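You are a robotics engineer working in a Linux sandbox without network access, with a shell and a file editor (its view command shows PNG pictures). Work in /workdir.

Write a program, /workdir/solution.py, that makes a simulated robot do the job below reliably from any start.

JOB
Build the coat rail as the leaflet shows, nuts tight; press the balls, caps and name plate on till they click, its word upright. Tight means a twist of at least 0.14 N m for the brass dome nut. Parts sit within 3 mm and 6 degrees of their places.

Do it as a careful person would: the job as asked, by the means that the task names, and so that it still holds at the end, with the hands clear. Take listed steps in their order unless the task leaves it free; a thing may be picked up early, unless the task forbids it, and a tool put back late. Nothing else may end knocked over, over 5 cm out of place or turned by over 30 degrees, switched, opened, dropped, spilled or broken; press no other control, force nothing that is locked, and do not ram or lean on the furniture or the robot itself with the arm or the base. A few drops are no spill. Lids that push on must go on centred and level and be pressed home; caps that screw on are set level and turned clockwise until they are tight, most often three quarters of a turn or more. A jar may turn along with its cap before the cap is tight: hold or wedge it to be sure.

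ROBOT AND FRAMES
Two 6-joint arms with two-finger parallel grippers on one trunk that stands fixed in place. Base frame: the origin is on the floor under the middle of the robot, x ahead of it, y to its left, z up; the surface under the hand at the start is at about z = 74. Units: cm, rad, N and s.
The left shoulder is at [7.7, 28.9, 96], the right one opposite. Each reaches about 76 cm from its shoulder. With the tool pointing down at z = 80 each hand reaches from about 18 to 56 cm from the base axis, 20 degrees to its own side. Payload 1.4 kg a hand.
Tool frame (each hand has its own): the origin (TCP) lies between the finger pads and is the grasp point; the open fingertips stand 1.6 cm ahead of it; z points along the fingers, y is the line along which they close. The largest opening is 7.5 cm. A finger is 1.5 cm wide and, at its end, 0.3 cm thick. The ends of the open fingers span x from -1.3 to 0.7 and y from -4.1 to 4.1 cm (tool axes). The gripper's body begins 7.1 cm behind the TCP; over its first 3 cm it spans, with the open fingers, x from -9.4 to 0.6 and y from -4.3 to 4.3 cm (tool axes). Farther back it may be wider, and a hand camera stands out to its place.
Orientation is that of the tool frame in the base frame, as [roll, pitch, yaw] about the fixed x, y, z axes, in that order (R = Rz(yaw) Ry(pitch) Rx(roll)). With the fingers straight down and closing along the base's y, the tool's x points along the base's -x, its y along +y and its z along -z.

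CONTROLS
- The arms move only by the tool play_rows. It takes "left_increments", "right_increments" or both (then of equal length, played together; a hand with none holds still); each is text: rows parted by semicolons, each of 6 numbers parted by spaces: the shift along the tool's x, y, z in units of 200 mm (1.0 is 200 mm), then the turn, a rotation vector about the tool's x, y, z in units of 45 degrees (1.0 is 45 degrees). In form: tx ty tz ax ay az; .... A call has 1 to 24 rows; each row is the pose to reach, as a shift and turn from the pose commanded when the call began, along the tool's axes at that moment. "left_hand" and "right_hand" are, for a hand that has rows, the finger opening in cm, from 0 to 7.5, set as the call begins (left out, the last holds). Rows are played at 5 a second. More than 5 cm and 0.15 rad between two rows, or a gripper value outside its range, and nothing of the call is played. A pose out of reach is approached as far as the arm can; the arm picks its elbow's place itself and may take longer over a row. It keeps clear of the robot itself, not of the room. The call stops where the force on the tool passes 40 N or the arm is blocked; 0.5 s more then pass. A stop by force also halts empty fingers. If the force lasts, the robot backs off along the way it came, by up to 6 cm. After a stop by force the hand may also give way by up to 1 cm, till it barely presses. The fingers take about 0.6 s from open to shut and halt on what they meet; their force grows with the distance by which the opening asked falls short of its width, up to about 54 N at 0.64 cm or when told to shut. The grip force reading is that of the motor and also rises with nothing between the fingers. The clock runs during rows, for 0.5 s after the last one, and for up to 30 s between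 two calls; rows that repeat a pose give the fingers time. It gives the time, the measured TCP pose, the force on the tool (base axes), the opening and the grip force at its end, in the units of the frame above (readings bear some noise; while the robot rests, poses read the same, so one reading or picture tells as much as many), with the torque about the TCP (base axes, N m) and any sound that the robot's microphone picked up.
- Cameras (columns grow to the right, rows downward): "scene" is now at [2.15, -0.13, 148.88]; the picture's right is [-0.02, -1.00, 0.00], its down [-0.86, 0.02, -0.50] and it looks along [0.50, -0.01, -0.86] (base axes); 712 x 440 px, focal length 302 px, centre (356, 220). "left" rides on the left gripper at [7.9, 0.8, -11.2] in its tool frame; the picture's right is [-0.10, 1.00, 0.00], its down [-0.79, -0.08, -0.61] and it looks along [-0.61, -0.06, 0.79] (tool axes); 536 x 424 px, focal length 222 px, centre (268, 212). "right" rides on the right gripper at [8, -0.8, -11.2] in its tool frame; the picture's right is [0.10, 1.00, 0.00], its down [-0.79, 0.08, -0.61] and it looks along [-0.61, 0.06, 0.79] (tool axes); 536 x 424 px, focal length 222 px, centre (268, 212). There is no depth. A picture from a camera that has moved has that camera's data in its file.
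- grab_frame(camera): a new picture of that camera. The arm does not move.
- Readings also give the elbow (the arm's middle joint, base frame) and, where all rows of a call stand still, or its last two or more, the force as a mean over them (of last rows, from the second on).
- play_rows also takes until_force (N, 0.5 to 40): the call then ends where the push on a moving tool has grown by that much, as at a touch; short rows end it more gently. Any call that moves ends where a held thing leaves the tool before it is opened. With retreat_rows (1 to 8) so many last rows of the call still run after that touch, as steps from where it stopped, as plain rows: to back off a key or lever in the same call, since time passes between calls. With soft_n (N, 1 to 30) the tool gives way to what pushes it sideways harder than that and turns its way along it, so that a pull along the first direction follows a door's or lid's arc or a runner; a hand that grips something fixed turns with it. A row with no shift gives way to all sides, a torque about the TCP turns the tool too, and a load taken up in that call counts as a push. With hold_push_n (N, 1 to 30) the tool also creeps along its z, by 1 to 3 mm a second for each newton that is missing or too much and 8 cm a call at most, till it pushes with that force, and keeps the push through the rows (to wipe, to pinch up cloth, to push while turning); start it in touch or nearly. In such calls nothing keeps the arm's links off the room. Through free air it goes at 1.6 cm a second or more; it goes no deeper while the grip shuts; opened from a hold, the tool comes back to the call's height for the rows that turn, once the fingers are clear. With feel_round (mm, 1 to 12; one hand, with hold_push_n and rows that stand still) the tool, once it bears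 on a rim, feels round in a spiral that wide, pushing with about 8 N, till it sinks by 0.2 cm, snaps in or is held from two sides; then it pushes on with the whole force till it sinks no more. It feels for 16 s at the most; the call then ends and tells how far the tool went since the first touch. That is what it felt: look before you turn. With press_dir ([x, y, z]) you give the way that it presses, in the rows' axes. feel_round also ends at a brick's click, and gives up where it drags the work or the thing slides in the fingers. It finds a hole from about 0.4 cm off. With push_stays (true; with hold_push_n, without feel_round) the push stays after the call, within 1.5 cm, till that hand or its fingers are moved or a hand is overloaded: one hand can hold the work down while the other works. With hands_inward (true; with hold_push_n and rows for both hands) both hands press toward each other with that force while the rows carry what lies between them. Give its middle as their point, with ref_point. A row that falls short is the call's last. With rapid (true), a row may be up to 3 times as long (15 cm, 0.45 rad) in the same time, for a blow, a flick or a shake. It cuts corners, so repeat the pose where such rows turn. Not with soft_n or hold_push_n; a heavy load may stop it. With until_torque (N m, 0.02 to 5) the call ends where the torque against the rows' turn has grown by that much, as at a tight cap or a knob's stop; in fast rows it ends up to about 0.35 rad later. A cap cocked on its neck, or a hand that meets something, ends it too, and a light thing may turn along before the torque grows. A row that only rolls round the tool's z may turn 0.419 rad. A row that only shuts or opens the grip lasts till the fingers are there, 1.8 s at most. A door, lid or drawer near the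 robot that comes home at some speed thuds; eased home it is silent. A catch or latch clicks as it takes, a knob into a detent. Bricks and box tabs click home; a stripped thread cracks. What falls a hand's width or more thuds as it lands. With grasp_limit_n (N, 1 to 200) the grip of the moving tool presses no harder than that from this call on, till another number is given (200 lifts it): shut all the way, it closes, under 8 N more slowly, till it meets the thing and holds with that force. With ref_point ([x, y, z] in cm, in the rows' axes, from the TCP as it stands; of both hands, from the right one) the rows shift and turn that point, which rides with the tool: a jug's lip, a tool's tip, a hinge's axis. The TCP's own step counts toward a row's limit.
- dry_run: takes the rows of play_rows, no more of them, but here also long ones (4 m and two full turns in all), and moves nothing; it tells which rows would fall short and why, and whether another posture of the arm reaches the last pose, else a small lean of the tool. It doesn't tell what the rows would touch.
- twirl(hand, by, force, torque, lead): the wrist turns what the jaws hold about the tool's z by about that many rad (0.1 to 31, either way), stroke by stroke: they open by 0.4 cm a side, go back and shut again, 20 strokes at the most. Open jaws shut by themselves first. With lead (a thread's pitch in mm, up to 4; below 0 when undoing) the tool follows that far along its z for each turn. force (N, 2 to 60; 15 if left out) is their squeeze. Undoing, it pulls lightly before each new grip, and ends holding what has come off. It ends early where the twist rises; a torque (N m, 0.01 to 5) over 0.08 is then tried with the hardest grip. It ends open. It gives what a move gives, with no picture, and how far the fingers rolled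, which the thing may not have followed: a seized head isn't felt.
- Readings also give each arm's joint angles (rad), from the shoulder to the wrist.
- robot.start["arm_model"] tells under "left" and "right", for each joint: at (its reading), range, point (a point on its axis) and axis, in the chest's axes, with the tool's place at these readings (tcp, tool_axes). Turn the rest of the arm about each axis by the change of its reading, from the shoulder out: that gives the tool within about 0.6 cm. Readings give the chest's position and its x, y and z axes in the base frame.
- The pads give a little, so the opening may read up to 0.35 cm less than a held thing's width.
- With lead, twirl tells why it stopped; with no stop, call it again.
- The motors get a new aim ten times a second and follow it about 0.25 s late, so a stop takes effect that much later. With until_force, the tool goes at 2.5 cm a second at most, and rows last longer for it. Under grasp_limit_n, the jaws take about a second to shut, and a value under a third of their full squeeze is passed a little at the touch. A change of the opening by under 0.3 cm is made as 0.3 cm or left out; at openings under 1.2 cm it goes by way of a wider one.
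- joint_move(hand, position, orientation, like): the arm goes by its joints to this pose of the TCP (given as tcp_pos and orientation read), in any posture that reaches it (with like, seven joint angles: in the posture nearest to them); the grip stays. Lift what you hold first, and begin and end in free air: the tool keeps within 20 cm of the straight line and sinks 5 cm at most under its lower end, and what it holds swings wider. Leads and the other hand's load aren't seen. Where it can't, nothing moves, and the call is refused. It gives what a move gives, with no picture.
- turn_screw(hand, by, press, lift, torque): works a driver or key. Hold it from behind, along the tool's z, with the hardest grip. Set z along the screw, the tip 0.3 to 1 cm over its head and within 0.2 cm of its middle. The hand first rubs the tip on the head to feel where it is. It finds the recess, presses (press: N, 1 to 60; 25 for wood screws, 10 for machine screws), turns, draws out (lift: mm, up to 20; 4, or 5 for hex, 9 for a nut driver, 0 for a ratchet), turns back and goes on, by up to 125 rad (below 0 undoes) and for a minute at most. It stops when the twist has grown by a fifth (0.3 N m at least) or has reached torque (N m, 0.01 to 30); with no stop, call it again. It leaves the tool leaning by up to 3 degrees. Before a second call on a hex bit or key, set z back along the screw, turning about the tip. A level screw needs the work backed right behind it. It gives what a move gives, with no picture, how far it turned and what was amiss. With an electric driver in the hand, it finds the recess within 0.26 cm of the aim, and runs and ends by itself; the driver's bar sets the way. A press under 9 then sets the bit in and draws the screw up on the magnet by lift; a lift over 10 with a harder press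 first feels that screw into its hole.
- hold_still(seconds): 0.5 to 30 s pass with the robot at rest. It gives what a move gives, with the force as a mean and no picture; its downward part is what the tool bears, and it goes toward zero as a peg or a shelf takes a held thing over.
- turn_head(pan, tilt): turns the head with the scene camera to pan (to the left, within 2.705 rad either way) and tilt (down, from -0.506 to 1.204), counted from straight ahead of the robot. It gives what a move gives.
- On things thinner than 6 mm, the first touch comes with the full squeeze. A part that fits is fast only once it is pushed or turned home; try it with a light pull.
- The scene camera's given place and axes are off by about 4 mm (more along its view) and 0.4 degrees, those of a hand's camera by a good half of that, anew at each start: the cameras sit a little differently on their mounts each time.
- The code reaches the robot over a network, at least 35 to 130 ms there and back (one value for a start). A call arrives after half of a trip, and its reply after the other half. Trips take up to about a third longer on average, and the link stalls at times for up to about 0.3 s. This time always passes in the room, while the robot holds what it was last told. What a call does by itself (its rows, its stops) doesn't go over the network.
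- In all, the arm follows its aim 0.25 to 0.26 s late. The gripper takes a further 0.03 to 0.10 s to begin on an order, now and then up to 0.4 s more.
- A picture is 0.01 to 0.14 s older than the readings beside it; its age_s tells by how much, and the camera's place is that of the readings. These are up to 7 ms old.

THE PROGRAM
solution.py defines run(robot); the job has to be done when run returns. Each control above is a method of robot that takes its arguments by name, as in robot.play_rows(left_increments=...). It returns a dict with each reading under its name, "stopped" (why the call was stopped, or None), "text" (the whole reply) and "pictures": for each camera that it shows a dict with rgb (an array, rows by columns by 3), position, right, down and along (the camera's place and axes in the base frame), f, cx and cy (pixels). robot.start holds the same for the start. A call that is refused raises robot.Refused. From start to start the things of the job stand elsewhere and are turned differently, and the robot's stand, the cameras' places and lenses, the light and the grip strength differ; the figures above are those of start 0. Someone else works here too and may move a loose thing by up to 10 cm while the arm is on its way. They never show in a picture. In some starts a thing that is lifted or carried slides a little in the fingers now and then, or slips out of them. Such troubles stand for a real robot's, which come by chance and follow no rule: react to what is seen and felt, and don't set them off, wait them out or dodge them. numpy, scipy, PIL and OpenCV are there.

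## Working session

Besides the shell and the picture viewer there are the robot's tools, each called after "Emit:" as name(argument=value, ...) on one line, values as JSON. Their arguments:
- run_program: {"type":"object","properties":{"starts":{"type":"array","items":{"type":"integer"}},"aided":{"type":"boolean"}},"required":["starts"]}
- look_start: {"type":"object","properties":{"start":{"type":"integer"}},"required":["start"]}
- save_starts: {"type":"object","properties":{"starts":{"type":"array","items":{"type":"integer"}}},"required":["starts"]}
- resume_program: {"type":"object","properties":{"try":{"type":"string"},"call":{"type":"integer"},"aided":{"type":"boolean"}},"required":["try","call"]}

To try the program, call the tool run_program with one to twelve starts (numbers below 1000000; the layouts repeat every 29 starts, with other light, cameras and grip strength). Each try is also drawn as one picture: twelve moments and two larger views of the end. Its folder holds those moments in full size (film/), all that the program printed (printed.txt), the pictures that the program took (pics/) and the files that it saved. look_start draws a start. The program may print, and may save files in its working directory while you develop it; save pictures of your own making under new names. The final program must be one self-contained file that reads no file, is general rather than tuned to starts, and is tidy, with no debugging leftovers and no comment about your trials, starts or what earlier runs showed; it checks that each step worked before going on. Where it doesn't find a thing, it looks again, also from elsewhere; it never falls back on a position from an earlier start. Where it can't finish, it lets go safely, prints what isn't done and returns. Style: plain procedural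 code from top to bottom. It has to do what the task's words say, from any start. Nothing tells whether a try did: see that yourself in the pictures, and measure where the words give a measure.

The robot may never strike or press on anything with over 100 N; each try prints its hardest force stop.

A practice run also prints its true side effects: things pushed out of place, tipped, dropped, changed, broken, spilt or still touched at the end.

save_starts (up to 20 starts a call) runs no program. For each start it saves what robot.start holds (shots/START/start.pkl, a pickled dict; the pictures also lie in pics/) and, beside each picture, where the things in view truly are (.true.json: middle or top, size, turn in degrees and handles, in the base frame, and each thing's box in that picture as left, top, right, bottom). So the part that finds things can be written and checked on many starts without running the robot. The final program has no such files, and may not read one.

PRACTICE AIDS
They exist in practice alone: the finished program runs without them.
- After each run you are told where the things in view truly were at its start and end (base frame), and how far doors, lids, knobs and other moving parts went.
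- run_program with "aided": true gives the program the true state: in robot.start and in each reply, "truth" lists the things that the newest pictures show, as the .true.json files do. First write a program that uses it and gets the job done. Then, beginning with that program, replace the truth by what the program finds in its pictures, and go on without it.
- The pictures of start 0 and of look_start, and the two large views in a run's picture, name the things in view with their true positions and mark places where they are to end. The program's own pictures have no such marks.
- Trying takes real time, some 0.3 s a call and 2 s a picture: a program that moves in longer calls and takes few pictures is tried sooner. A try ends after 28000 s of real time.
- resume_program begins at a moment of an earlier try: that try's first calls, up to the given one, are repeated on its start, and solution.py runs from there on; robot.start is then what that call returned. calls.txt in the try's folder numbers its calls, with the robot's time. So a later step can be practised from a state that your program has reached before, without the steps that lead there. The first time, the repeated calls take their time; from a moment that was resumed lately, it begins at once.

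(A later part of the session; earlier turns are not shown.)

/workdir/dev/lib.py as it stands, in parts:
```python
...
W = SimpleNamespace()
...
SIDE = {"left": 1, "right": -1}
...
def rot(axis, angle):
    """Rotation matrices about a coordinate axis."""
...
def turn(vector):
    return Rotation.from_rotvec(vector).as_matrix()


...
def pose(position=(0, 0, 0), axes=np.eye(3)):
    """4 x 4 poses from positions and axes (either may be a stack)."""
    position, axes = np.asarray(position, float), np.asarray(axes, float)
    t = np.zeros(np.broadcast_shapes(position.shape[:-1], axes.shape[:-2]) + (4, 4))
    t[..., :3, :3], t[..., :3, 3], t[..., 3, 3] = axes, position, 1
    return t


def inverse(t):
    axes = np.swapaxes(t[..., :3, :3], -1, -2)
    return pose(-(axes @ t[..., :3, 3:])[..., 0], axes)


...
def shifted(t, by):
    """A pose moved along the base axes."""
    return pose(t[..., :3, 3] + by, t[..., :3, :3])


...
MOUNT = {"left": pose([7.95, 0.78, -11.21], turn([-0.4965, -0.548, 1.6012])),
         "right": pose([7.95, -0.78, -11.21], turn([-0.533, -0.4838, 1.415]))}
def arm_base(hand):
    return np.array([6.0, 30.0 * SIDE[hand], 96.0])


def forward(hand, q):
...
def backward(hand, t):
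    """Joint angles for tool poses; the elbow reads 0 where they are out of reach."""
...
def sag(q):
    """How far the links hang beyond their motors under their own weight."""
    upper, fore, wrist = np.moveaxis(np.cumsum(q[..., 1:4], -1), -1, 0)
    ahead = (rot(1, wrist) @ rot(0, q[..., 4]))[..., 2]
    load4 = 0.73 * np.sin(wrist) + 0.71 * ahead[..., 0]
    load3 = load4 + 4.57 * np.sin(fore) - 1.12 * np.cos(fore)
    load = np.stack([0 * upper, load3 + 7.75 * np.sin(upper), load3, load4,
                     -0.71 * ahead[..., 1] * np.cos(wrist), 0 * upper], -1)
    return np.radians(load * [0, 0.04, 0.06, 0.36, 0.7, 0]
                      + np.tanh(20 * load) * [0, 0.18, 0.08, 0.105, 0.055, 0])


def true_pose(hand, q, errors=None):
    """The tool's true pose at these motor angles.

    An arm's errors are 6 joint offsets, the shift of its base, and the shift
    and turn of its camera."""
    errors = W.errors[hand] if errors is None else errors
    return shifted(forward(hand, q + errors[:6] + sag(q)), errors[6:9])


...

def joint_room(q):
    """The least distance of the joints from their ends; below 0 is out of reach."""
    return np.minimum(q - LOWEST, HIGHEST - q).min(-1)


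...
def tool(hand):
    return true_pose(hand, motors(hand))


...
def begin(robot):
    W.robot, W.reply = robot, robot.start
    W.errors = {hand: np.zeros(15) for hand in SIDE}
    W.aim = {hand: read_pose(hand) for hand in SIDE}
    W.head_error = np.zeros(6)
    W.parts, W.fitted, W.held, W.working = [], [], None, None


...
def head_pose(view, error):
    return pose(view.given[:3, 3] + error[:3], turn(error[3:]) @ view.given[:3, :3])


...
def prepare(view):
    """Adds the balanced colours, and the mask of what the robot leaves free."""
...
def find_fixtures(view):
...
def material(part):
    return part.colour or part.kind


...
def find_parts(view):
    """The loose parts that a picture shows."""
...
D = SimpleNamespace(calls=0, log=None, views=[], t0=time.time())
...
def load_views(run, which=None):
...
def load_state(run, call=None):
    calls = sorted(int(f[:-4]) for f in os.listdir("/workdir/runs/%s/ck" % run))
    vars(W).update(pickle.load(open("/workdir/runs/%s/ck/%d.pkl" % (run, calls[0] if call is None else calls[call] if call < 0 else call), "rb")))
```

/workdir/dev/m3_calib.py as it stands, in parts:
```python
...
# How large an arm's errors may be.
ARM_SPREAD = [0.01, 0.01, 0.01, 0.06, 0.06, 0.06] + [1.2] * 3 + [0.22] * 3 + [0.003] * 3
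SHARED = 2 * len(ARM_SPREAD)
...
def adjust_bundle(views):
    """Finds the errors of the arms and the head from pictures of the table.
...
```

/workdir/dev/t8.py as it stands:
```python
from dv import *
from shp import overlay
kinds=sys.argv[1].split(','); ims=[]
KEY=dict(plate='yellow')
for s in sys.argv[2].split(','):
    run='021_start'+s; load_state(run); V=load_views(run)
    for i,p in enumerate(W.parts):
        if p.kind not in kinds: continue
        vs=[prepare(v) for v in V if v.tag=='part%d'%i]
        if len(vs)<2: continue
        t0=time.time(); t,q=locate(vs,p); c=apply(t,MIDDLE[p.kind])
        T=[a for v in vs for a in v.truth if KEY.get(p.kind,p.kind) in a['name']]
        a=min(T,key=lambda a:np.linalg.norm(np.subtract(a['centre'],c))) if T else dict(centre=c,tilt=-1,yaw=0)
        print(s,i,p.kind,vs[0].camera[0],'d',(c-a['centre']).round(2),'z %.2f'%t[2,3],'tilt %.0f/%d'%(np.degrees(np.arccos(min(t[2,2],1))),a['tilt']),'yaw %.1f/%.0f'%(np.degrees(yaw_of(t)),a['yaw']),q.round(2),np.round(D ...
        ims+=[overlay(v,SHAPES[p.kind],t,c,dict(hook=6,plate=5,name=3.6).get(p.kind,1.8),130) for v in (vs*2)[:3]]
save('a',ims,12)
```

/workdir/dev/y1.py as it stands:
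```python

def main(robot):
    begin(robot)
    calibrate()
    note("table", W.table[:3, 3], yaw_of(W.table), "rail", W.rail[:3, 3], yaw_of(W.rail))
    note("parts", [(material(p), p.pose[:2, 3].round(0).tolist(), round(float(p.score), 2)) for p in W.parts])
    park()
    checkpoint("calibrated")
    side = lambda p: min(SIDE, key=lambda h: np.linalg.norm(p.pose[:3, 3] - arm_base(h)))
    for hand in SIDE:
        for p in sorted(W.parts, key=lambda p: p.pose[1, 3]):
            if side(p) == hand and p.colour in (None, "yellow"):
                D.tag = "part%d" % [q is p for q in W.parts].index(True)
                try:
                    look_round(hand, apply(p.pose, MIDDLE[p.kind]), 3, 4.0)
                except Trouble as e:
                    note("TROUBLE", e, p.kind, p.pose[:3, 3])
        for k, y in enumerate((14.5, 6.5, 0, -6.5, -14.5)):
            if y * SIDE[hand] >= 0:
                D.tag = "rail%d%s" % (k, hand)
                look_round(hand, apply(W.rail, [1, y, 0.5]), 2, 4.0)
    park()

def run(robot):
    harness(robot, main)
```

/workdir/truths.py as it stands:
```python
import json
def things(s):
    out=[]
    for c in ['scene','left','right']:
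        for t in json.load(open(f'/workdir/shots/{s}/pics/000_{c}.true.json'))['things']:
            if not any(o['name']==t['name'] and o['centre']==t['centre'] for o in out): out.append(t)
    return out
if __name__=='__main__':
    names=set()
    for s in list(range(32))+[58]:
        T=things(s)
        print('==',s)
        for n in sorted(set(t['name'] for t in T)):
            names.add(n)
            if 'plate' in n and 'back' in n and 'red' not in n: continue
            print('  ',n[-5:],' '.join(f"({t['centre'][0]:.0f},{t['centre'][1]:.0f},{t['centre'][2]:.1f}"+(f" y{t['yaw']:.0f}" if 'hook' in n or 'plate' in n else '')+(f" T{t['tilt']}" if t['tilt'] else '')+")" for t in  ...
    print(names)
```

```bash
cd /workdir/dev; export OMP_NUM_THREADS=1 OPENBLAS_NUM_THREADS=1
python3 - <<'E'
s=open('m1_base.py').read()
a=s.index('def true_pose('); b=s.index('def joint_room(')
s=s[:a]+'''def footing(hand, errors):
    """How an arm's base is out of place.

    An arm's errors are 6 joint offsets, the shift and turn of its camera, and
    the shift and tilt of its base."""
    return pose(arm_base(hand) + errors[12:15], rot(0, errors[15]) @ rot(1, errors[16] - 0.008)) @ pose(-arm_base(hand))


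def true_pose(hand, q, errors=None):
    """The tool's true pose at these motor angles."""
    errors = W.errors[hand] if errors is None else errors
    return footing(hand, errors) @ forward(hand, q + errors[:6] + sag(q))


def mount(hand, errors=None):
    errors = W.errors[hand] if errors is None else errors
    return shifted(MOUNT[hand] @ pose(axes=turn(errors[9:12])), errors[6:9])


def motors_for(hand, t):
    q = backward(hand, inverse(footing(hand, W.errors[hand])) @ t) - W.errors[hand][:6]
    return q - sag(q)


'''+s[b:]
s=s.replace("np.zeros(15)","np.zeros(17)").replace("[0, 0.04, 0.06, 0.36, 0.7, 0]","[0, 0.04, 0.045, 0.31, 0.57, 0]")
open('m1_base.py','w').write(s)
s=open('m3_calib.py').read()
s=s.replace("[0.01, 0.01, 0.01, 0.06, 0.06, 0.06] + [1.2] * 3 + [0.22] * 3 + [0.003] * 3","[0.006] * 3 + [0.06] * 3 + [0.22] * 3 + [0.003] * 3 + [1.2, 0.5, 0.4, 0.006, 0.006]")
open('m3_calib.py','w').write(s)
E
./build.sh y1.py
cat > t9.py <<'E'
# recalibrate run 021 offline with the tour views only; store as ck/999.pkl and check on the examine views
import lib
from dv import *
lib.note=lambda *a:None
for s in sys.argv[1].split(','):
    run='021_start'+s; load_state(run); V=load_views(run); parts=W.parts
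    W.errors={h:np.zeros(17) for h in SIDE}; W.head_error=np.zeros(6)
    def upd():
        for v in V:
            if v.camera=='scene': v.pose=head_pose(v,W.head_error)
            else: v.tool=true_pose(v.camera,v.q); v.pose=v.tool@mount(v.camera)
    upd(); prepare(V[0]); find_fixtures(V[0])
    adjust_bundle([V[0]]+[v for v in V if v.camera!='scene' and not v.tag]); own=D.x[40:].reshape(-1,6); upd()
    find_fixtures(V[0]); new=find_parts(V[0])
    W.parts=[min((n for n in new if material(n)==material(p)),key=lambda n:np.linalg.norm(n.pose[:3,3]-p.pose[:3,3])) for p in parts]
    pickle.dump(dict(vars(W)),open('/workdir/runs/%s/ck/999.pkl'%run,'wb'))
    print(s,'own mrad',(own.std(0)*1e3).round(2),W.head_error)
    for h in SIDE: print('  ',h[0],W.errors[h].round(3))
E
(python3 t9.py 0,5,9 > /tmp/o1 &  python3 t9.py 15,22,24 > /tmp/o2; wait); cat /tmp/o1 /tmp/o2
cat >> dv.py <<'E'
def load21(s):
    run='021_start%s'%s; load_state(run,999); V=load_views(run)
    for v in V:
        if v.camera=='scene': v.pose=head_pose(v,W.head_error)
        else: v.tool=true_pose(v.camera,v.q); v.pose=v.tool@mount(v.camera)
    return V
E
sed -i "s/run='021_start'+s; load_state(run); V=load_views(run)/V=load21(s)/" t8.py; python3 t8.py ball,nut,hook,plate,name 0,5,9,15,22,24 | cut -c1-130
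```

```text
0 own mrad [1.37 0.42 0.36 0.56 0.37 0.39] [ 0.058 -0.184  0.087 -0.01  -0.002  0.002]
   l [ 0.    -0.002  0.001  0.029 -0.011  0.008 -0.155 -0.242  0.45  -0.001  0.001  0.001  0.812  0.094 -0.133  0.004 -0.004]
   r [-0.    -0.004  0.003 -0.066 -0.017 -0.04   0.086 -0.031 -0.056 -0.005  0.001  0.001 -1.335  0.194  0.174 -0.001 -0.003]
5 own mrad [1.92 1.67 1.59 2.37 0.96 0.6 ] [ 0.097 -0.046 -0.297 -0.006  0.007  0.   ]
   l [ 0.004 -0.002  0.002  0.06   0.031  0.015 -0.157 -0.107  0.071  0.002  0.     0.     1.569  0.008 -0.459 -0.002 -0.002]
   r [-0.001 -0.021  0.002 -0.093 -0.    -0.02  -0.302  0.114  0.116  0.004 -0.    -0.    -2.449  0.063 -0.328 -0.015 -0.005]
9 own mrad [1.23 0.25 0.23 0.38 0.31 0.27] [-0.083  0.169  0.18   0.003  0.001  0.002]
   l [ 0.003  0.003 -0.001 -0.    -0.003  0.036 -0.004 -0.222  0.284 -0.003 -0.002 -0.     0.154 -0.467  0.017 -0.001 -0.005]
   r [-0.005 -0.001 -0.002  0.014 -0.011 -0.072 -0.204  0.13   0.215 -0.003  0.001  0.     0.601  0.202 -0.227 -0.001 -0.002]
15 own mrad [1.18 0.26 0.28 0.45 0.41 0.4 ] [-0.082 -0.021 -0.264 -0.003  0.002  0.003]
   l [ 0.     0.007  0.004 -0.009 -0.012  0.023  0.053 -0.081 -0.061 -0.006  0.002  0.002 -0.443  0.077  0.217  0.001 -0.009]
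   r [-0.004 -0.003  0.001  0.053 -0.014  0.094 -0.232  0.022  0.179 -0.002  0.     0.001  1.181 -0.043 -0.297  0.004  0.001]
22 own mrad [1.34 0.2  0.17 0.32 0.24 0.31] [-0.046  0.155 -0.13  -0.003  0.004  0.006]
   l [-0.003  0.005 -0.004  0.024 -0.003 -0.022 -0.013 -0.07   0.217  0.     0.002  0.001  0.228 -0.005 -0.116  0.001 -0.01 ]
   r [-0.002  0.    -0.003  0.022 -0.005  0.012  0.036  0.168 -0.437 -0.001 -0.002 -0.002  0.184 -0.236 -0.137 -0.004 -0.005]
24 own mrad [1.5  0.28 0.3  0.52 0.41 0.44] [ 0.25  -0.209  0.107  0.     0.001 -0.004]
   l [ 0.    -0.002 -0.003 -0.014  0.034 -0.039  0.089  0.052 -0.014 -0.001  0.002  0.001 -0.349  0.378  0.034  0.003 -0.003]
   r [ 0.003 -0.003  0.001 -0.067  0.034  0.    -0.144 -0.027 -0.013 -0.002 -0.005 -0.003 -1.909 -0.052  0.16   0.002 -0.006]
0 1 plate l d [-0.12  0.37  0.09] z 75.59 tilt 1/0 yaw 0.2/-90 [0.49 0.69 0.67] [0.88 0.68 0.65] 0.2s
0 4 name r d [0. 0. 0.] z 73.93 tilt 1/-1 yaw 87.1/0 [0.87 0.43 0.75] [0.87 0.59 0.78] 0.6s
0 5 hook l d [-0.14  0.43 -0.21] z 74.08 tilt 0/0 yaw -155.3/115 [0.53 0.55 0.57] [0.84 0.54 0.64] 0.2s
0 6 hook l d [ 0.16  0.39 -0.43] z 73.88 tilt 0/0 yaw 53.6/-37 [0.35 0.6  0.44] [0.77 0.52 0.86] 0.2s
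0 7 hook l d [-0.12  0.49 -0.25] z 74.07 tilt 0/0 yaw 81.7/-8 [0.65 0.59 0.57] [0.83 0.69 0.51] 0.2s
0 8 hook l d [-0.15  0.41 -0.25] z 74.05 tilt 0/0 yaw -174.6/95 [0.59 0.56 0.65] [0.71 0.49 0.83] 0.2s
0 9 ball r d [0.26 0.39 0.  ] z 74.00 tilt 0/0 yaw -0.0/-115 [0.38 0.43 0.44] [0.   0.42 0.42 4.76] 0.4s
0 10 ball r d [ 0.14  0.3  -0.02] z 73.98 tilt 0/0 yaw 0.0/-2 [0.41 0.54 0.64] [0.   0.53 0.52 3.37] 0.4s
0 11 ball r d [ 0.08  0.5  -0.06] z 74.84 tilt 0/0 yaw -0.0/141 [0.13 0.39 0.49] [0.   0.34 0.34 3.1 ] 0.4s
0 12 ball l d [-0.04  0.35 -0.01] z 75.20 tilt 96/90 yaw 174.3/-93 [0.46 0.46 0.38] [ 0.28  0.37  0.43 96.26] 0.2s
0 13 nut r d [ 0.11  0.42 -0.15] z 73.90 tilt 0/0 yaw 0.0/-32 [0.59 0.62 0.51] [0.   0.57 0.57 0.49] 0.3s
0 14 nut r d [ 0.2   0.45 -0.09] z 73.96 tilt 0/0 yaw -0.0/-35 [0.54 0.54 0.6 ] [0.   0.56 0.56 0.24] 0.3s
0 15 nut l d [-0.1   0.12  0.43] z 75.31 tilt 33/147 yaw -112.7/142 [0.42 0.27 0.21] [ 0.    0.21  0.3  32.63] 0.3s
0 16 nut l d [0.05 0.3  0.14] z 74.42 tilt 15/20 yaw 175.7/83 [0.63 0.48 0.58] [ 0.    0.46  0.56 15.  ] 0.3s
5 1 plate l d [-0.04 -0.35 -0.11] z 75.39 tilt 1/0 yaw 2.5/-87 [0.41 0.51] [0.83 0.58 0.72] 0.1s
5 4 name r d [0. 0. 0.] z 73.68 tilt 1/-1 yaw 118.2/0 [0.38 0.47 0.89] [0.66 0.55 0.44] 0.5s
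5 5 hook l d [-0.05 -0.4  -0.51] z 73.80 tilt 0/0 yaw 129.9/40 [0.37 0.58 0.47] [0.64 0.53 0.4 ] 0.2s
5 6 hook l d [ 0.28 -0.19 -0.84] z 73.46 tilt 1/0 yaw -3.0/-93 [0.5  0.45 0.51] [0.79 0.76 0.61] 0.2s
5 7 hook l d [-0.03 -0.29 -0.47] z 73.81 tilt 0/0 yaw 99.5/10 [0.53 0.57 0.56] [0.89 0.61 0.78] 0.2s
5 8 hook l d [ 0.01 -0.32 -0.64] z 73.68 tilt 1/0 yaw 161.2/71 [0.57 0.55 0.55] [0.72 0.46 0.75] 0.2s
5 9 ball r d [-0.05 -0.06 -0.29] z 73.71 tilt 0/0 yaw 0.0/-50 [0.61 0.35 0.38] [0.   0.45 0.45 9.17] 0.4s
5 10 ball r d [-0.15 -0.2  -0.27] z 73.73 tilt 0/0 yaw 0.0/142 [0.28 0.65 0.39] [0.   0.44 0.44 1.12] 0.3s
5 11 ball r d [-0.1  -0.22 -0.24] z 73.76 tilt 0/0 yaw 0.0/-169 [0.4  0.18 0.59] [ 0.03  0.39  0.4  14.26] 0.3s
5 12 ball l d [ 5.07 85.46  0.29] z 74.40 tilt 28/0 yaw 164.7/136 [0.04 0.03 0.02] [ 0.06  0.02  0.03 27.58] 0.3s
5 13 nut r d [-0.13 -0.2  -0.29] z 73.76 tilt 0/0 yaw -0.0/-165 [0.59 0.41 0.43] [0.   0.48 0.48 6.75] 0.3s
5 14 nut l d [ 0.02 -0.27 -0.08] z 75.57 tilt 176/180 yaw 79.1/42 [0.16 0.55 0.56] [  0.     0.39   0.42 176.46] 0.3s
5 15 nut r d [-0.08 -0.15 -0.53] z 73.55 tilt 15/0 yaw 62.2/-146 [0.63 0.37 0.58] [ 0.    0.41  0.53 14.54] 0.3s
5 16 nut r d [-0.07 -0.01 -0.24] z 75.15 tilt 32/30 yaw -157.9/180 [0.04 0.52 0.3 ] [ 0.    0.24  0.29 32.25] 0.3s
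9 1 plate l d [ 0.05 -0.2  -0.02] z 75.48 tilt 1/0 yaw 0.1/-90 [0.7  0.27 0.63] [0.81 0.55 0.6 ] 0.1s
9 4 name r d [0. 0. 0.] z 74.19 tilt 24/-1 yaw 93.8/0 [0.33 0.11 0.85] [0.76 0.57 0.58] 0.5s
9 5 hook l d [ 0.08 -0.21 -0.46] z 73.84 tilt 0/0 yaw -0.2/-90 [0.58 0.46 0.53] [0.85 0.68 0.62] 0.2s
9 6 hook l d [-0.11 -0.13 -0.31] z 73.99 tilt 0/0 yaw 160.7/71 [0.54 0.43 0.55] [0.73 0.55 0.77] 0.2s
9 7 hook l d [ 0.16  0.1  -0.48] z 73.84 tilt 0/0 yaw 102.8/12 [0.51 0.59 0.57] [0.73 0.85 0.59] 0.2s
9 8 hook l d [-0.01  0.01 -0.38] z 73.93 tilt 0/0 yaw 106.0/16 [0.56 0.39 0.5 ] [0.41 0.41 0.37 0.66] 1.0s
9 9 ball r d [0.18 0.05 0.13] z 74.13 tilt 0/0 yaw 0.0/-169 [0.64 0.22 0.55] [0.01 0.47 0.47 0.55] 0.4s
9 10 ball r d [ 0.09 -0.05  0.16] z 74.16 tilt 0/0 yaw 0.0/-160 [0.65 0.42 0.41] [0.02 0.49 0.49 3.12] 0.3s
9 11 ball r d [0.15 0.02 0.05] z 74.05 tilt 0/0 yaw 0.0/89 [0.48 0.45 0.33] [0.   0.42 0.42 2.53] 0.3s
9 12 ball r d [0.22 0.05 0.13] z 75.03 tilt 0/0 yaw 0.0/-138 [0.43 0.47 0.37] [0.   0.42 0.42 2.58] 0.3s
9 13 nut r d [-0.04  0.04  0.04] z 74.09 tilt 0/0 yaw 0.0/73 [0.41 0.56 0.63] [0.   0.53 0.54 4.99] 0.3s
9 14 nut l d [ 0.14 -0.21  0.05] z 74.10 tilt 0/0 yaw 0.0/-44 [0.57 0.56 0.62] [0.   0.58 0.58 1.75] 0.3s
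9 15 nut r d [ 0.21 -0.04  0.06] z 74.11 tilt 0/0 yaw 0.0/-138 [0.61 0.5  0.58] [0.   0.56 0.56 3.59] 0.3s
9 16 nut r d [0.21 0.1  0.02] z 74.87 tilt 0/0 yaw 0.0/-125 [0.57 0.62 0.56] [0.   0.58 0.58 0.19] 0.3s
15 1 plate l d [-0.57  0.38  0.17] z 75.67 tilt 1/0 yaw 0.4/-90 [0.59 0.38 0.38] [0.67 0.48 0.53] 0.1s
15 4 name l d [0. 0. 0.] z 74.14 tilt 1/-1 yaw 149.9/0 [0.75 0.7  0.9 ] [0.87 0.53 0.95] 0.5s
15 5 hook l d [-0.65  0.51 -0.36] z 73.95 tilt 1/0 yaw -176.4/93 [0.53 0.62 0.46] [0.77 0.53 0.71] 0.2s
15 6 hook l d [-0.65  0.61 -0.34] z 73.98 tilt 1/0 yaw -171.8/98 [0.48 0.52 0.57] [0.82 0.76 0.57] 0.2s
15 7 hook l d [-0.69  0.48 -0.32] z 74.00 tilt 1/0 yaw 162.8/72 [0.48 0.53 0.47] [0.64 0.49 0.85] 0.2s
15 8 hook l d [-0.77  0.41 -0.  ] z 74.32 tilt 1/0 yaw 159.8/70 [0.44 0.51 0.51] [0.77 0.52 0.75] 0.2s
15 9 ball l d [-0.41  0.43  0.19] z 74.19 tilt 0/0 yaw -0.0/6 [0.64 0.59 0.45] [0.   0.56 0.57 9.05] 0.3s
15 10 ball r d [-0.41  0.47 -0.02] z 75.90 tilt 145/145 yaw -122.4/-176 [0.44 0.23 0.63] [  0.65   0.32   0.44 145.08] 0.2s
15 11 ball r d [-0.31  0.47  0.07] z 74.07 tilt 0/0 yaw 0.0/-119 [0.68 0.43 0.45] [0.   0.52 0.52 1.45] 0.3s
15 12 ball r d [-0.46  0.6   0.08] z 74.08 tilt 0/0 yaw 0.0/63 [0.46 0.48 0.4 ] [0.   0.45 0.43 5.08] 0.3s
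15 13 nut r d [-0.32  0.53 -0.13] z 73.92 tilt 0/0 yaw 0.0/138 [0.6  0.62 0.59] [0.   0.61 0.6  2.3 ] 0.3s
15 14 nut l d [-0.39  0.55 -0.17] z 73.88 tilt 0/0 yaw -0.0/-41 [0.53 0.58 0.59] [0.   0.57 0.57 3.43] 0.3s
15 15 nut r d [-0.32  0.55 -0.02] z 74.83 tilt 0/0 yaw -0.0/26 [0.61 0.41 0.58] [0.   0.54 0.54 2.34] 0.3s
15 16 nut l d [-0.45  0.4   0.32] z 76.17 tilt 0/0 yaw -0.0/148 [0.3  0.31] [0.   0.31 0.31 6.69] 0.2s
22 1 plate l d [-0.38 -0.11  0.08] z 75.58 tilt 1/0 yaw 3.4/-86 [0.38 0.49] [0.75 0.51 0.67] 0.1s
22 4 name r d [0. 0. 0.] z 74.06 tilt 1/-1 yaw 42.8/0 [0.86 0.51 0.91] [0.67 0.67 0.47] 0.5s
22 5 hook l d [-0.2  -0.05 -0.38] z 73.91 tilt 0/0 yaw -24.6/-115 [0.6  0.56 0.58] [0.88 0.67 0.62] 0.2s
22 6 hook l d [-0.38 -0.09 -0.13] z 74.16 tilt 0/0 yaw -45.1/-135 [0.55 0.59 0.57] [0.85 0.55 0.72] 0.2s
22 7 hook l d [-0.31 -0.08 -0.16] z 74.13 tilt 1/0 yaw 16.4/-73 [0.63 0.56 0.6 ] [0.74 0.9  0.54] 0.2s
22 8 hook l d [-0.37  0.03 -0.19] z 74.12 tilt 0/0 yaw 43.4/-47 [0.6  0.41 0.64] [0.76 0.8  0.52] 0.2s
22 9 ball r d [-0.4  -0.12  0.1 ] z 74.10 tilt 0/0 yaw 0.0/41 [0.66 0.42 0.63] [0.   0.57 0.56 1.27] 0.3s
22 10 ball r d [-0.39 -0.15  0.16] z 74.16 tilt 0/0 yaw 0.0/81 [0.58 0.47 0.6 ] [0.   0.55 0.54 2.41] 0.3s
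22 11 ball r d [-0.32 -0.15  0.06] z 74.06 tilt 0/0 yaw -0.0/47 [0.45 0.58 0.33] [0.02 0.45 0.45 1.33] 0.3s
22 12 ball r d [-0.3  -0.24  0.06] z 76.03 tilt 166/180 yaw 144.9/134 [0.43 0.55 0.01] [  0.3    0.36   0.33 165.65] 0.2s
22 13 nut r d [-0.35 -0.17 -0.01] z 74.04 tilt 0/0 yaw -0.0/-105 [0.64 0.64 0.54] [0.   0.61 0.61 2.92] 0.3s
22 14 nut r d [-0.39 -0.14  0.  ] z 74.05 tilt 0/0 yaw 0.0/-29 [0.61 0.46 0.64] [0.   0.57 0.57 2.24] 0.3s
22 15 nut r d [-0.38 -0.2   0.08] z 75.45 tilt 30/29 yaw -123.8/-139 [0.38 0.52 0.54] [ 0.    0.35  0.48 29.84] 0.3s
22 16 nut r d [-0.37 -0.14 -0.02] z 74.03 tilt 0/0 yaw 0.0/98 [0.61 0.57 0.64] [0.   0.61 0.61 2.55] 0.3s
24 1 plate l d [-0.03 -0.23  0.12] z 75.62 tilt 0/0 yaw 172.8/-97 [0.44 0.62 0.44] [0.68 0.48 0.75] 0.1s
24 4 name r d [0. 0. 0.] z 74.28 tilt 10/-1 yaw -178.2/0 [0.12 0.83 0.36] [0.62 0.41 0.49] 0.5s
24 5 hook l d [ 0.12 -0.26 -0.25] z 74.05 tilt 0/0 yaw -9.3/-99 [0.59 0.6  0.56] [0.87 0.54 0.7 ] 0.2s
24 6 hook l d [ 0.09 -0.32 -0.14] z 74.16 tilt 0/0 yaw -84.1/-174 [0.53 0.53 0.62] [0.89 0.67 0.65] 0.2s
24 7 hook l d [-0.01 -0.38 -0.27] z 74.04 tilt 0/0 yaw -94.5/176 [0.6  0.5  0.58] [0.8  0.54 0.63] 0.2s
24 8 hook l d [ 0.28 -0.2  -0.22] z 74.08 tilt 1/0 yaw 14.1/-75 [0.42 0.46 0.57] [0.8  0.57 0.66] 0.2s
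24 9 ball r d [-0.2  -0.36  0.13] z 74.13 tilt 0/0 yaw 0.0/89 [0.39 0.42 0.61] [0.   0.47 0.47 4.71] 0.3s
24 10 ball r d [-0.32 -0.52  0.19] z 74.19 tilt 0/0 yaw 0.0/27 [0.5  0.41 0.44] [0.   0.45 0.45 2.51] 0.3s
24 11 ball l d [-0.1  -0.28  0.18] z 76.08 tilt 0/0 yaw 0.0/-143 [0.54 0.42 0.55] [0.   0.5  0.5  3.04] 0.3s
24 12 ball r d [-0.33 -0.53  0.15] z 74.15 tilt 0/0 yaw -0.0/-67 [0.63 0.57 0.35] [0.   0.52 0.52 1.64] 0.3s
24 13 nut r d [-0.25 -0.2  -0.06] z 73.99 tilt 0/0 yaw 0.0/-78 [0.59 0.55 0.58] [0.   0.57 0.57 1.35] 0.3s
24 14 nut r d [-0.25 -0.3   0.03] z 74.08 tilt 0/0 yaw -0.0/127 [0.66 0.55 0.52] [0.   0.58 0.57 1.23] 0.3s
24 15 nut l d [-0.25 -0.16  0.16] z 74.21 tilt 0/0 yaw 0.0/8 [0.6  0.52 0.36] [0.   0.49 0.5  4.69] 0.3s
24 16 nut l d [-0.07 -0.24  0.19] z 75.99 tilt 19/20 yaw -97.0/180 [0.52 0.28 0.56] [ 0.    0.37  0.45 18.53] 0.3s
```

```bash
cd /workdir/dev; export OMP_NUM_THREADS=1 OPENBLAS_NUM_THREADS=1
cat > t10.py <<'E'
import lib, json
from dv import *
s=sys.argv[1]
V=load21(s); prepare(V[0])
U=[V[0]]+[v for v in V if v.camera!='scene' and not v.tag]
adjust_bundle(U); own=D.x[40:].reshape(-1,6)
for v,o in zip(U[1:],own):
    print(v.n,v.camera[0],(o*1e3).round(1),v.q.round(2),round(v.f,1),v.centre)
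print(open(U[3].file[:-4]+'.json').read()[:600] if os.path.exists(U[3].file[:-4]+'.json') else os.listdir(os.path.dirname(U[3].file))[:5])
E
python3 t10.py 5; grep bundle ../runs/021_start*/log.txt | cut -c1-330
```

```text
[0 106] bundle 325 [(19, np.float64(-0.0)), (24, np.float64(0.01)), (77, np.float64(0.01))] [70 28 23 19 31 50 20 44 41 26 24 28 14  8 11 12 44 33  8 24 27 34 16 28 40 28 43 35 27 43 35 37  4] 0.321 {'left': array([ 0.005, -0.006,  0.001,  0.061,  0.03 ,  0.014, -0.149, -0.156,  0.101,  0.003,  0.002,  0.002,  1.679,  0.024, -0.444, -0.001, -0.001]), 'right': array([-0.003, -0.018,  0.002, -0.097, -0.006, -0.024, -0.222,  0.147,  0.179,  0.004,  0.001,  0.   , -2.29 , -0.04 , -0.162, -0.013, -0.005])} [ 0.071  0.005 -0.134 -0.006  0.005  0.   ]
1 l [-2.   0.   0.3  0.6  0.3  0.3] [ 0.63  0.17  2.08  0.72  0.47 -1.05] 222.2 [267.5 211.5]
2 l [-0.  -0.  -0.2 -0.3 -0.3 -0. ] [ 0.03 -0.26  2.45  0.79  0.15 -1.03] 222.2 [267.5 211.5]
3 l [ 0.4 -0.3 -0.1  0.1 -0.2  0.7] [-0.2   0.63  1.31  1.21 -0.09 -1.17] 222.2 [267.5 211.5]
4 l [-0.5  0.2  0.1 -0.2  0.8 -1.1] [-0.08  0.1   2.23  0.72 -0.23 -1.03] 222.2 [267.5 211.5]
5 l [ 1.  -0.1 -0.1 -0.1  0.5  0.1] [-0.4   0.3   1.83  0.62 -0.02 -0.7 ] 222.2 [267.5 211.5]
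6 l [ 1.3  0.1  0.2  0.1 -0.6  0.1] [ 0.19  0.37  1.83  0.76  0.16 -0.38] 222.2 [267.5 211.5]
7 l [-1.1  0.1 -0.  -0.1 -0.1  0.5] [-0.38  0.09  2.17  0.65  0.02 -0.3 ] 222.2 [267.5 211.5]
8 l [ 2.9 -0.1 -0.1  0.  -0.6 -0.2] [-0.41  0.41  1.75  0.74 -0.28 -0.25] 222.2 [267.5 211.5]
9 l [-0.6 -0.1 -0.4 -1.   0.2 -0.1] [-0.05 -0.08  2.18  0.92  0.12  0.14] 222.2 [267.5 211.5]
10 l [-1.4  0.3  0.3  0.2  0.1 -0.3] [-0.67  0.8   0.95  1.26 -0.17  0.17] 222.2 [267.5 211.5]
11 l [ 1.7  0.1  0.1  0.2 -0.5  0.3] [0.07 0.19 2.01 0.6  0.36 0.64] 222.2 [267.5 211.5]
12 l [-1.6 -0.2 -0.2 -0.1 -0.3  0.3] [-0.74  0.34  1.95  0.82 -0.12  0.48] 222.2 [267.5 211.5]
13 l [ 0.9  0.1 -0.1 -0.2  0.3 -0.4] [-0.56  0.01  2.41  0.18 -0.14  0.76] 222.2 [267.5 211.5]
14 l [-2.3 -0.4 -0.3  0.  -0.2  0.4] [-0.34  0.29  1.96  1.09  0.14  0.98] 222.2 [267.5 211.5]
15 l [-0.5  0.1  0.1  0.2  0.5 -0.5] [-0.63  0.15  1.97  0.72 -0.04  1.34] 222.2 [267.5 211.5]
16 l [ 2.5  0.2  0.5  0.5  0.  -0.1] [-0.8   0.06  2.55  0.25 -0.71  0.91] 222.2 [267.5 211.5]
17 r [ 5.1 -0.8 -0.2  0.5 -0.7  1. ] [ 0.74  0.36  2.04  0.2  -0.17 -1.65] 222.2 [267.5 211.5]
18 r [ 0.5 -0.1 -0.2 -0.3 -0.3  0.4] [ 0.41  0.79  1.14  1.21  0.16 -1.23] 222.2 [267.5 211.5]
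19 r [ 3.1  0.4 -0.1 -0.4 -0.6  0.4] [ 0.87  0.52  1.62  0.47 -0.18 -1.21] 222.2 [267.5 211.5]
20 r [ 1.6 -0.9 -1.1 -1.5 -0.2  0.4] [ 0.41  0.29  2.01  0.47  0.11 -0.79] 222.2 [267.5 211.5]
21 r [ 3.   1.   0.7  1.  -0.8  0.1] [ 1.07  0.99  0.87  0.77  0.16 -0.67] 222.2 [267.5 211.5]
22 r [-2.6  1.1  0.9  1.   0.3  0. ] [ 0.76  0.89  0.73  1.38 -0.01 -0.5 ] 222.2 [267.5 211.5]
23 r [ 0.5 -0.8 -0.8 -1.1 -0.3  1.3] [ 0.45  0.34  1.98  0.29  0.34 -0.08] 222.2 [267.5 211.5]
24 r [ 1.1  0.6  0.5  0.3  0.6 -0.4] [ 0.77  0.83  1.11  0.73 -0.13 -0.16] 222.2 [267.5 211.5]
25 r [ 0.7  0.3 -0.2 -0.9  0.4 -0.4] [0.2  0.64 1.44 0.8  0.09 0.15] 222.2 [267.5 211.5]
26 r [-0.5  1.2  1.5  3.2  0.7 -1.1] [1.05 1.13 0.5  1.01 0.38 0.44] 222.2 [267.5 211.5]
27 r [-3.4  1.8  1.9  2.8  1.3 -1. ] [0.67 0.35 1.73 0.51 0.05 0.55] 222.2 [267.5 211.5]
28 r [-4.5  0.1  0.  -0.1  0.9 -0.6] [-0.12  0.48  1.74  0.56 -0.29  0.52] 222.2 [267.5 211.5]
29 r [-0.9  1.3  1.2  1.7  0.1 -0.7] [0.95 0.67 1.39 0.64 0.37 1.13] 222.2 [267.5 211.5]
30 r [-4.5  0.3  0.2  0.4  1.  -0.7] [0.1  0.1  2.27 0.19 0.19 1.19] 222.2 [267.5 211.5]
31 r [-2.9 -6.9 -5.8 -8.5 -2.9  1.5] [ 0.69  1.11  0.68  1.02 -0.26  1.23] 222.2 [267.5 211.5]
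32 r [ 3.6  1.1  1.4  1.9  0.5 -0.5] [ 0.24  0.52  1.81  0.5  -0.47  1.26] 222.2 [267.5 211.5]
{"position": [40.21, 12.05, 100.45], "right": [-0.767, 0.6402, 0.0436], "down": [0.4958, 0.5481, 0.6736], "along": [0.4073, 0.5382, -0.7379], "f": 222.2, "cx": 268.0, "cy": 212.0, "age_s": 0.091}
../runs/021_start0/log.txt:[71 90] bundle 320 [(29, np.float64(-0.13)), (25, np.float64(0.11)), (63, np.float64(0.03))] [90 23  4 22 31 61 25 59 56 22 34 24 31 10 33  0 53 16  9 45 35 11 42 35 17 22 59 70 36 59 31 46 21] 0.269 [-0.    -0.001  0.003  0.026 -0.012  0.009  0.642  0.339  0.494 -0.132 -0.253  0.473 -0.002  0.001  0.0
../runs/021_start15/log.txt:[70 90] bundle 209 [(16, np.float64(-0.14)), (23, np.float64(0.02)), (45, np.float64(0.03))] [40 24 18  8 18 55 19  9 38  8 22 27 26  7 21  9 38  5  7 10 11 14 19 23 15 20 42 43 19 39 26 28 20] 0.264 [-0.003  0.003  0.004 -0.01  -0.013  0.022 -0.719  0.158  0.715  0.049 -0.099 -0.055 -0.006  0.002  0.
../runs/021_start22/log.txt:[71 90] bundle 265 [(25, np.float64(-0.18)), (15, np.float64(0.04)), (65, np.float64(0.01))] [68 23 20 25 20 56 26 23 45 19 21 33 25 15 22  4 36 18 12 21 16 18  6 16 17 16 36 59 25 31 26 19 17] 0.281 [-0.004  0.008 -0.001  0.017 -0.003 -0.02  -0.096  0.055  0.816  0.043 -0.078  0.277 -0.002  0.002  0.
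../runs/021_start24/log.txt:[70 95] bundle 298 [(52, np.float64(-0.04)), (24, np.float64(0.11)), (49, np.float64(0.04))] [16 31 25 15 49 58 27 23 46 15 14  7 35 10 30  9 38 33 29 29 46 31 23 55 31 34 62 80 26 37 43 58 35] 0.251 [ 0.002 -0.002 -0.004 -0.015  0.034 -0.039 -0.198  0.682  0.469  0.112  0.042  0.062 -0.001  0.002  0.
../runs/021_start5/log.txt:[70 89] bundle 330 [(24, np.float64(-0.04)), (28, np.float64(0.0)), (69, np.float64(0.08))] [68 29 18 18 20 44 16 47 44 30 28 34 17 15 14 15 39 29  6 36 28 36 30 30 48 30 44 54 26 47 24 31 27] 0.305 [ 0.006 -0.003  0.002  0.058  0.03   0.017  1.392  0.423  0.088 -0.123 -0.197  0.135  0.002  0.002  0.00
../runs/021_start9/log.txt:[67 86] bundle 274 [(18, np.float64(-0.05)), (26, np.float64(0.03)), (75, np.float64(0.06))] [58 17  9  6 23 48 41 46 33 41 16 12 22 24 27  4 48 12 14 38 26 42 25 47 14 58 23 39 28 31 21] 0.272 [ 0.003 -0.001 -0.001 -0.001 -0.005  0.036  0.21  -0.569  0.752  0.008 -0.22   0.326 -0.003 -0.003 -0.001] [-
```

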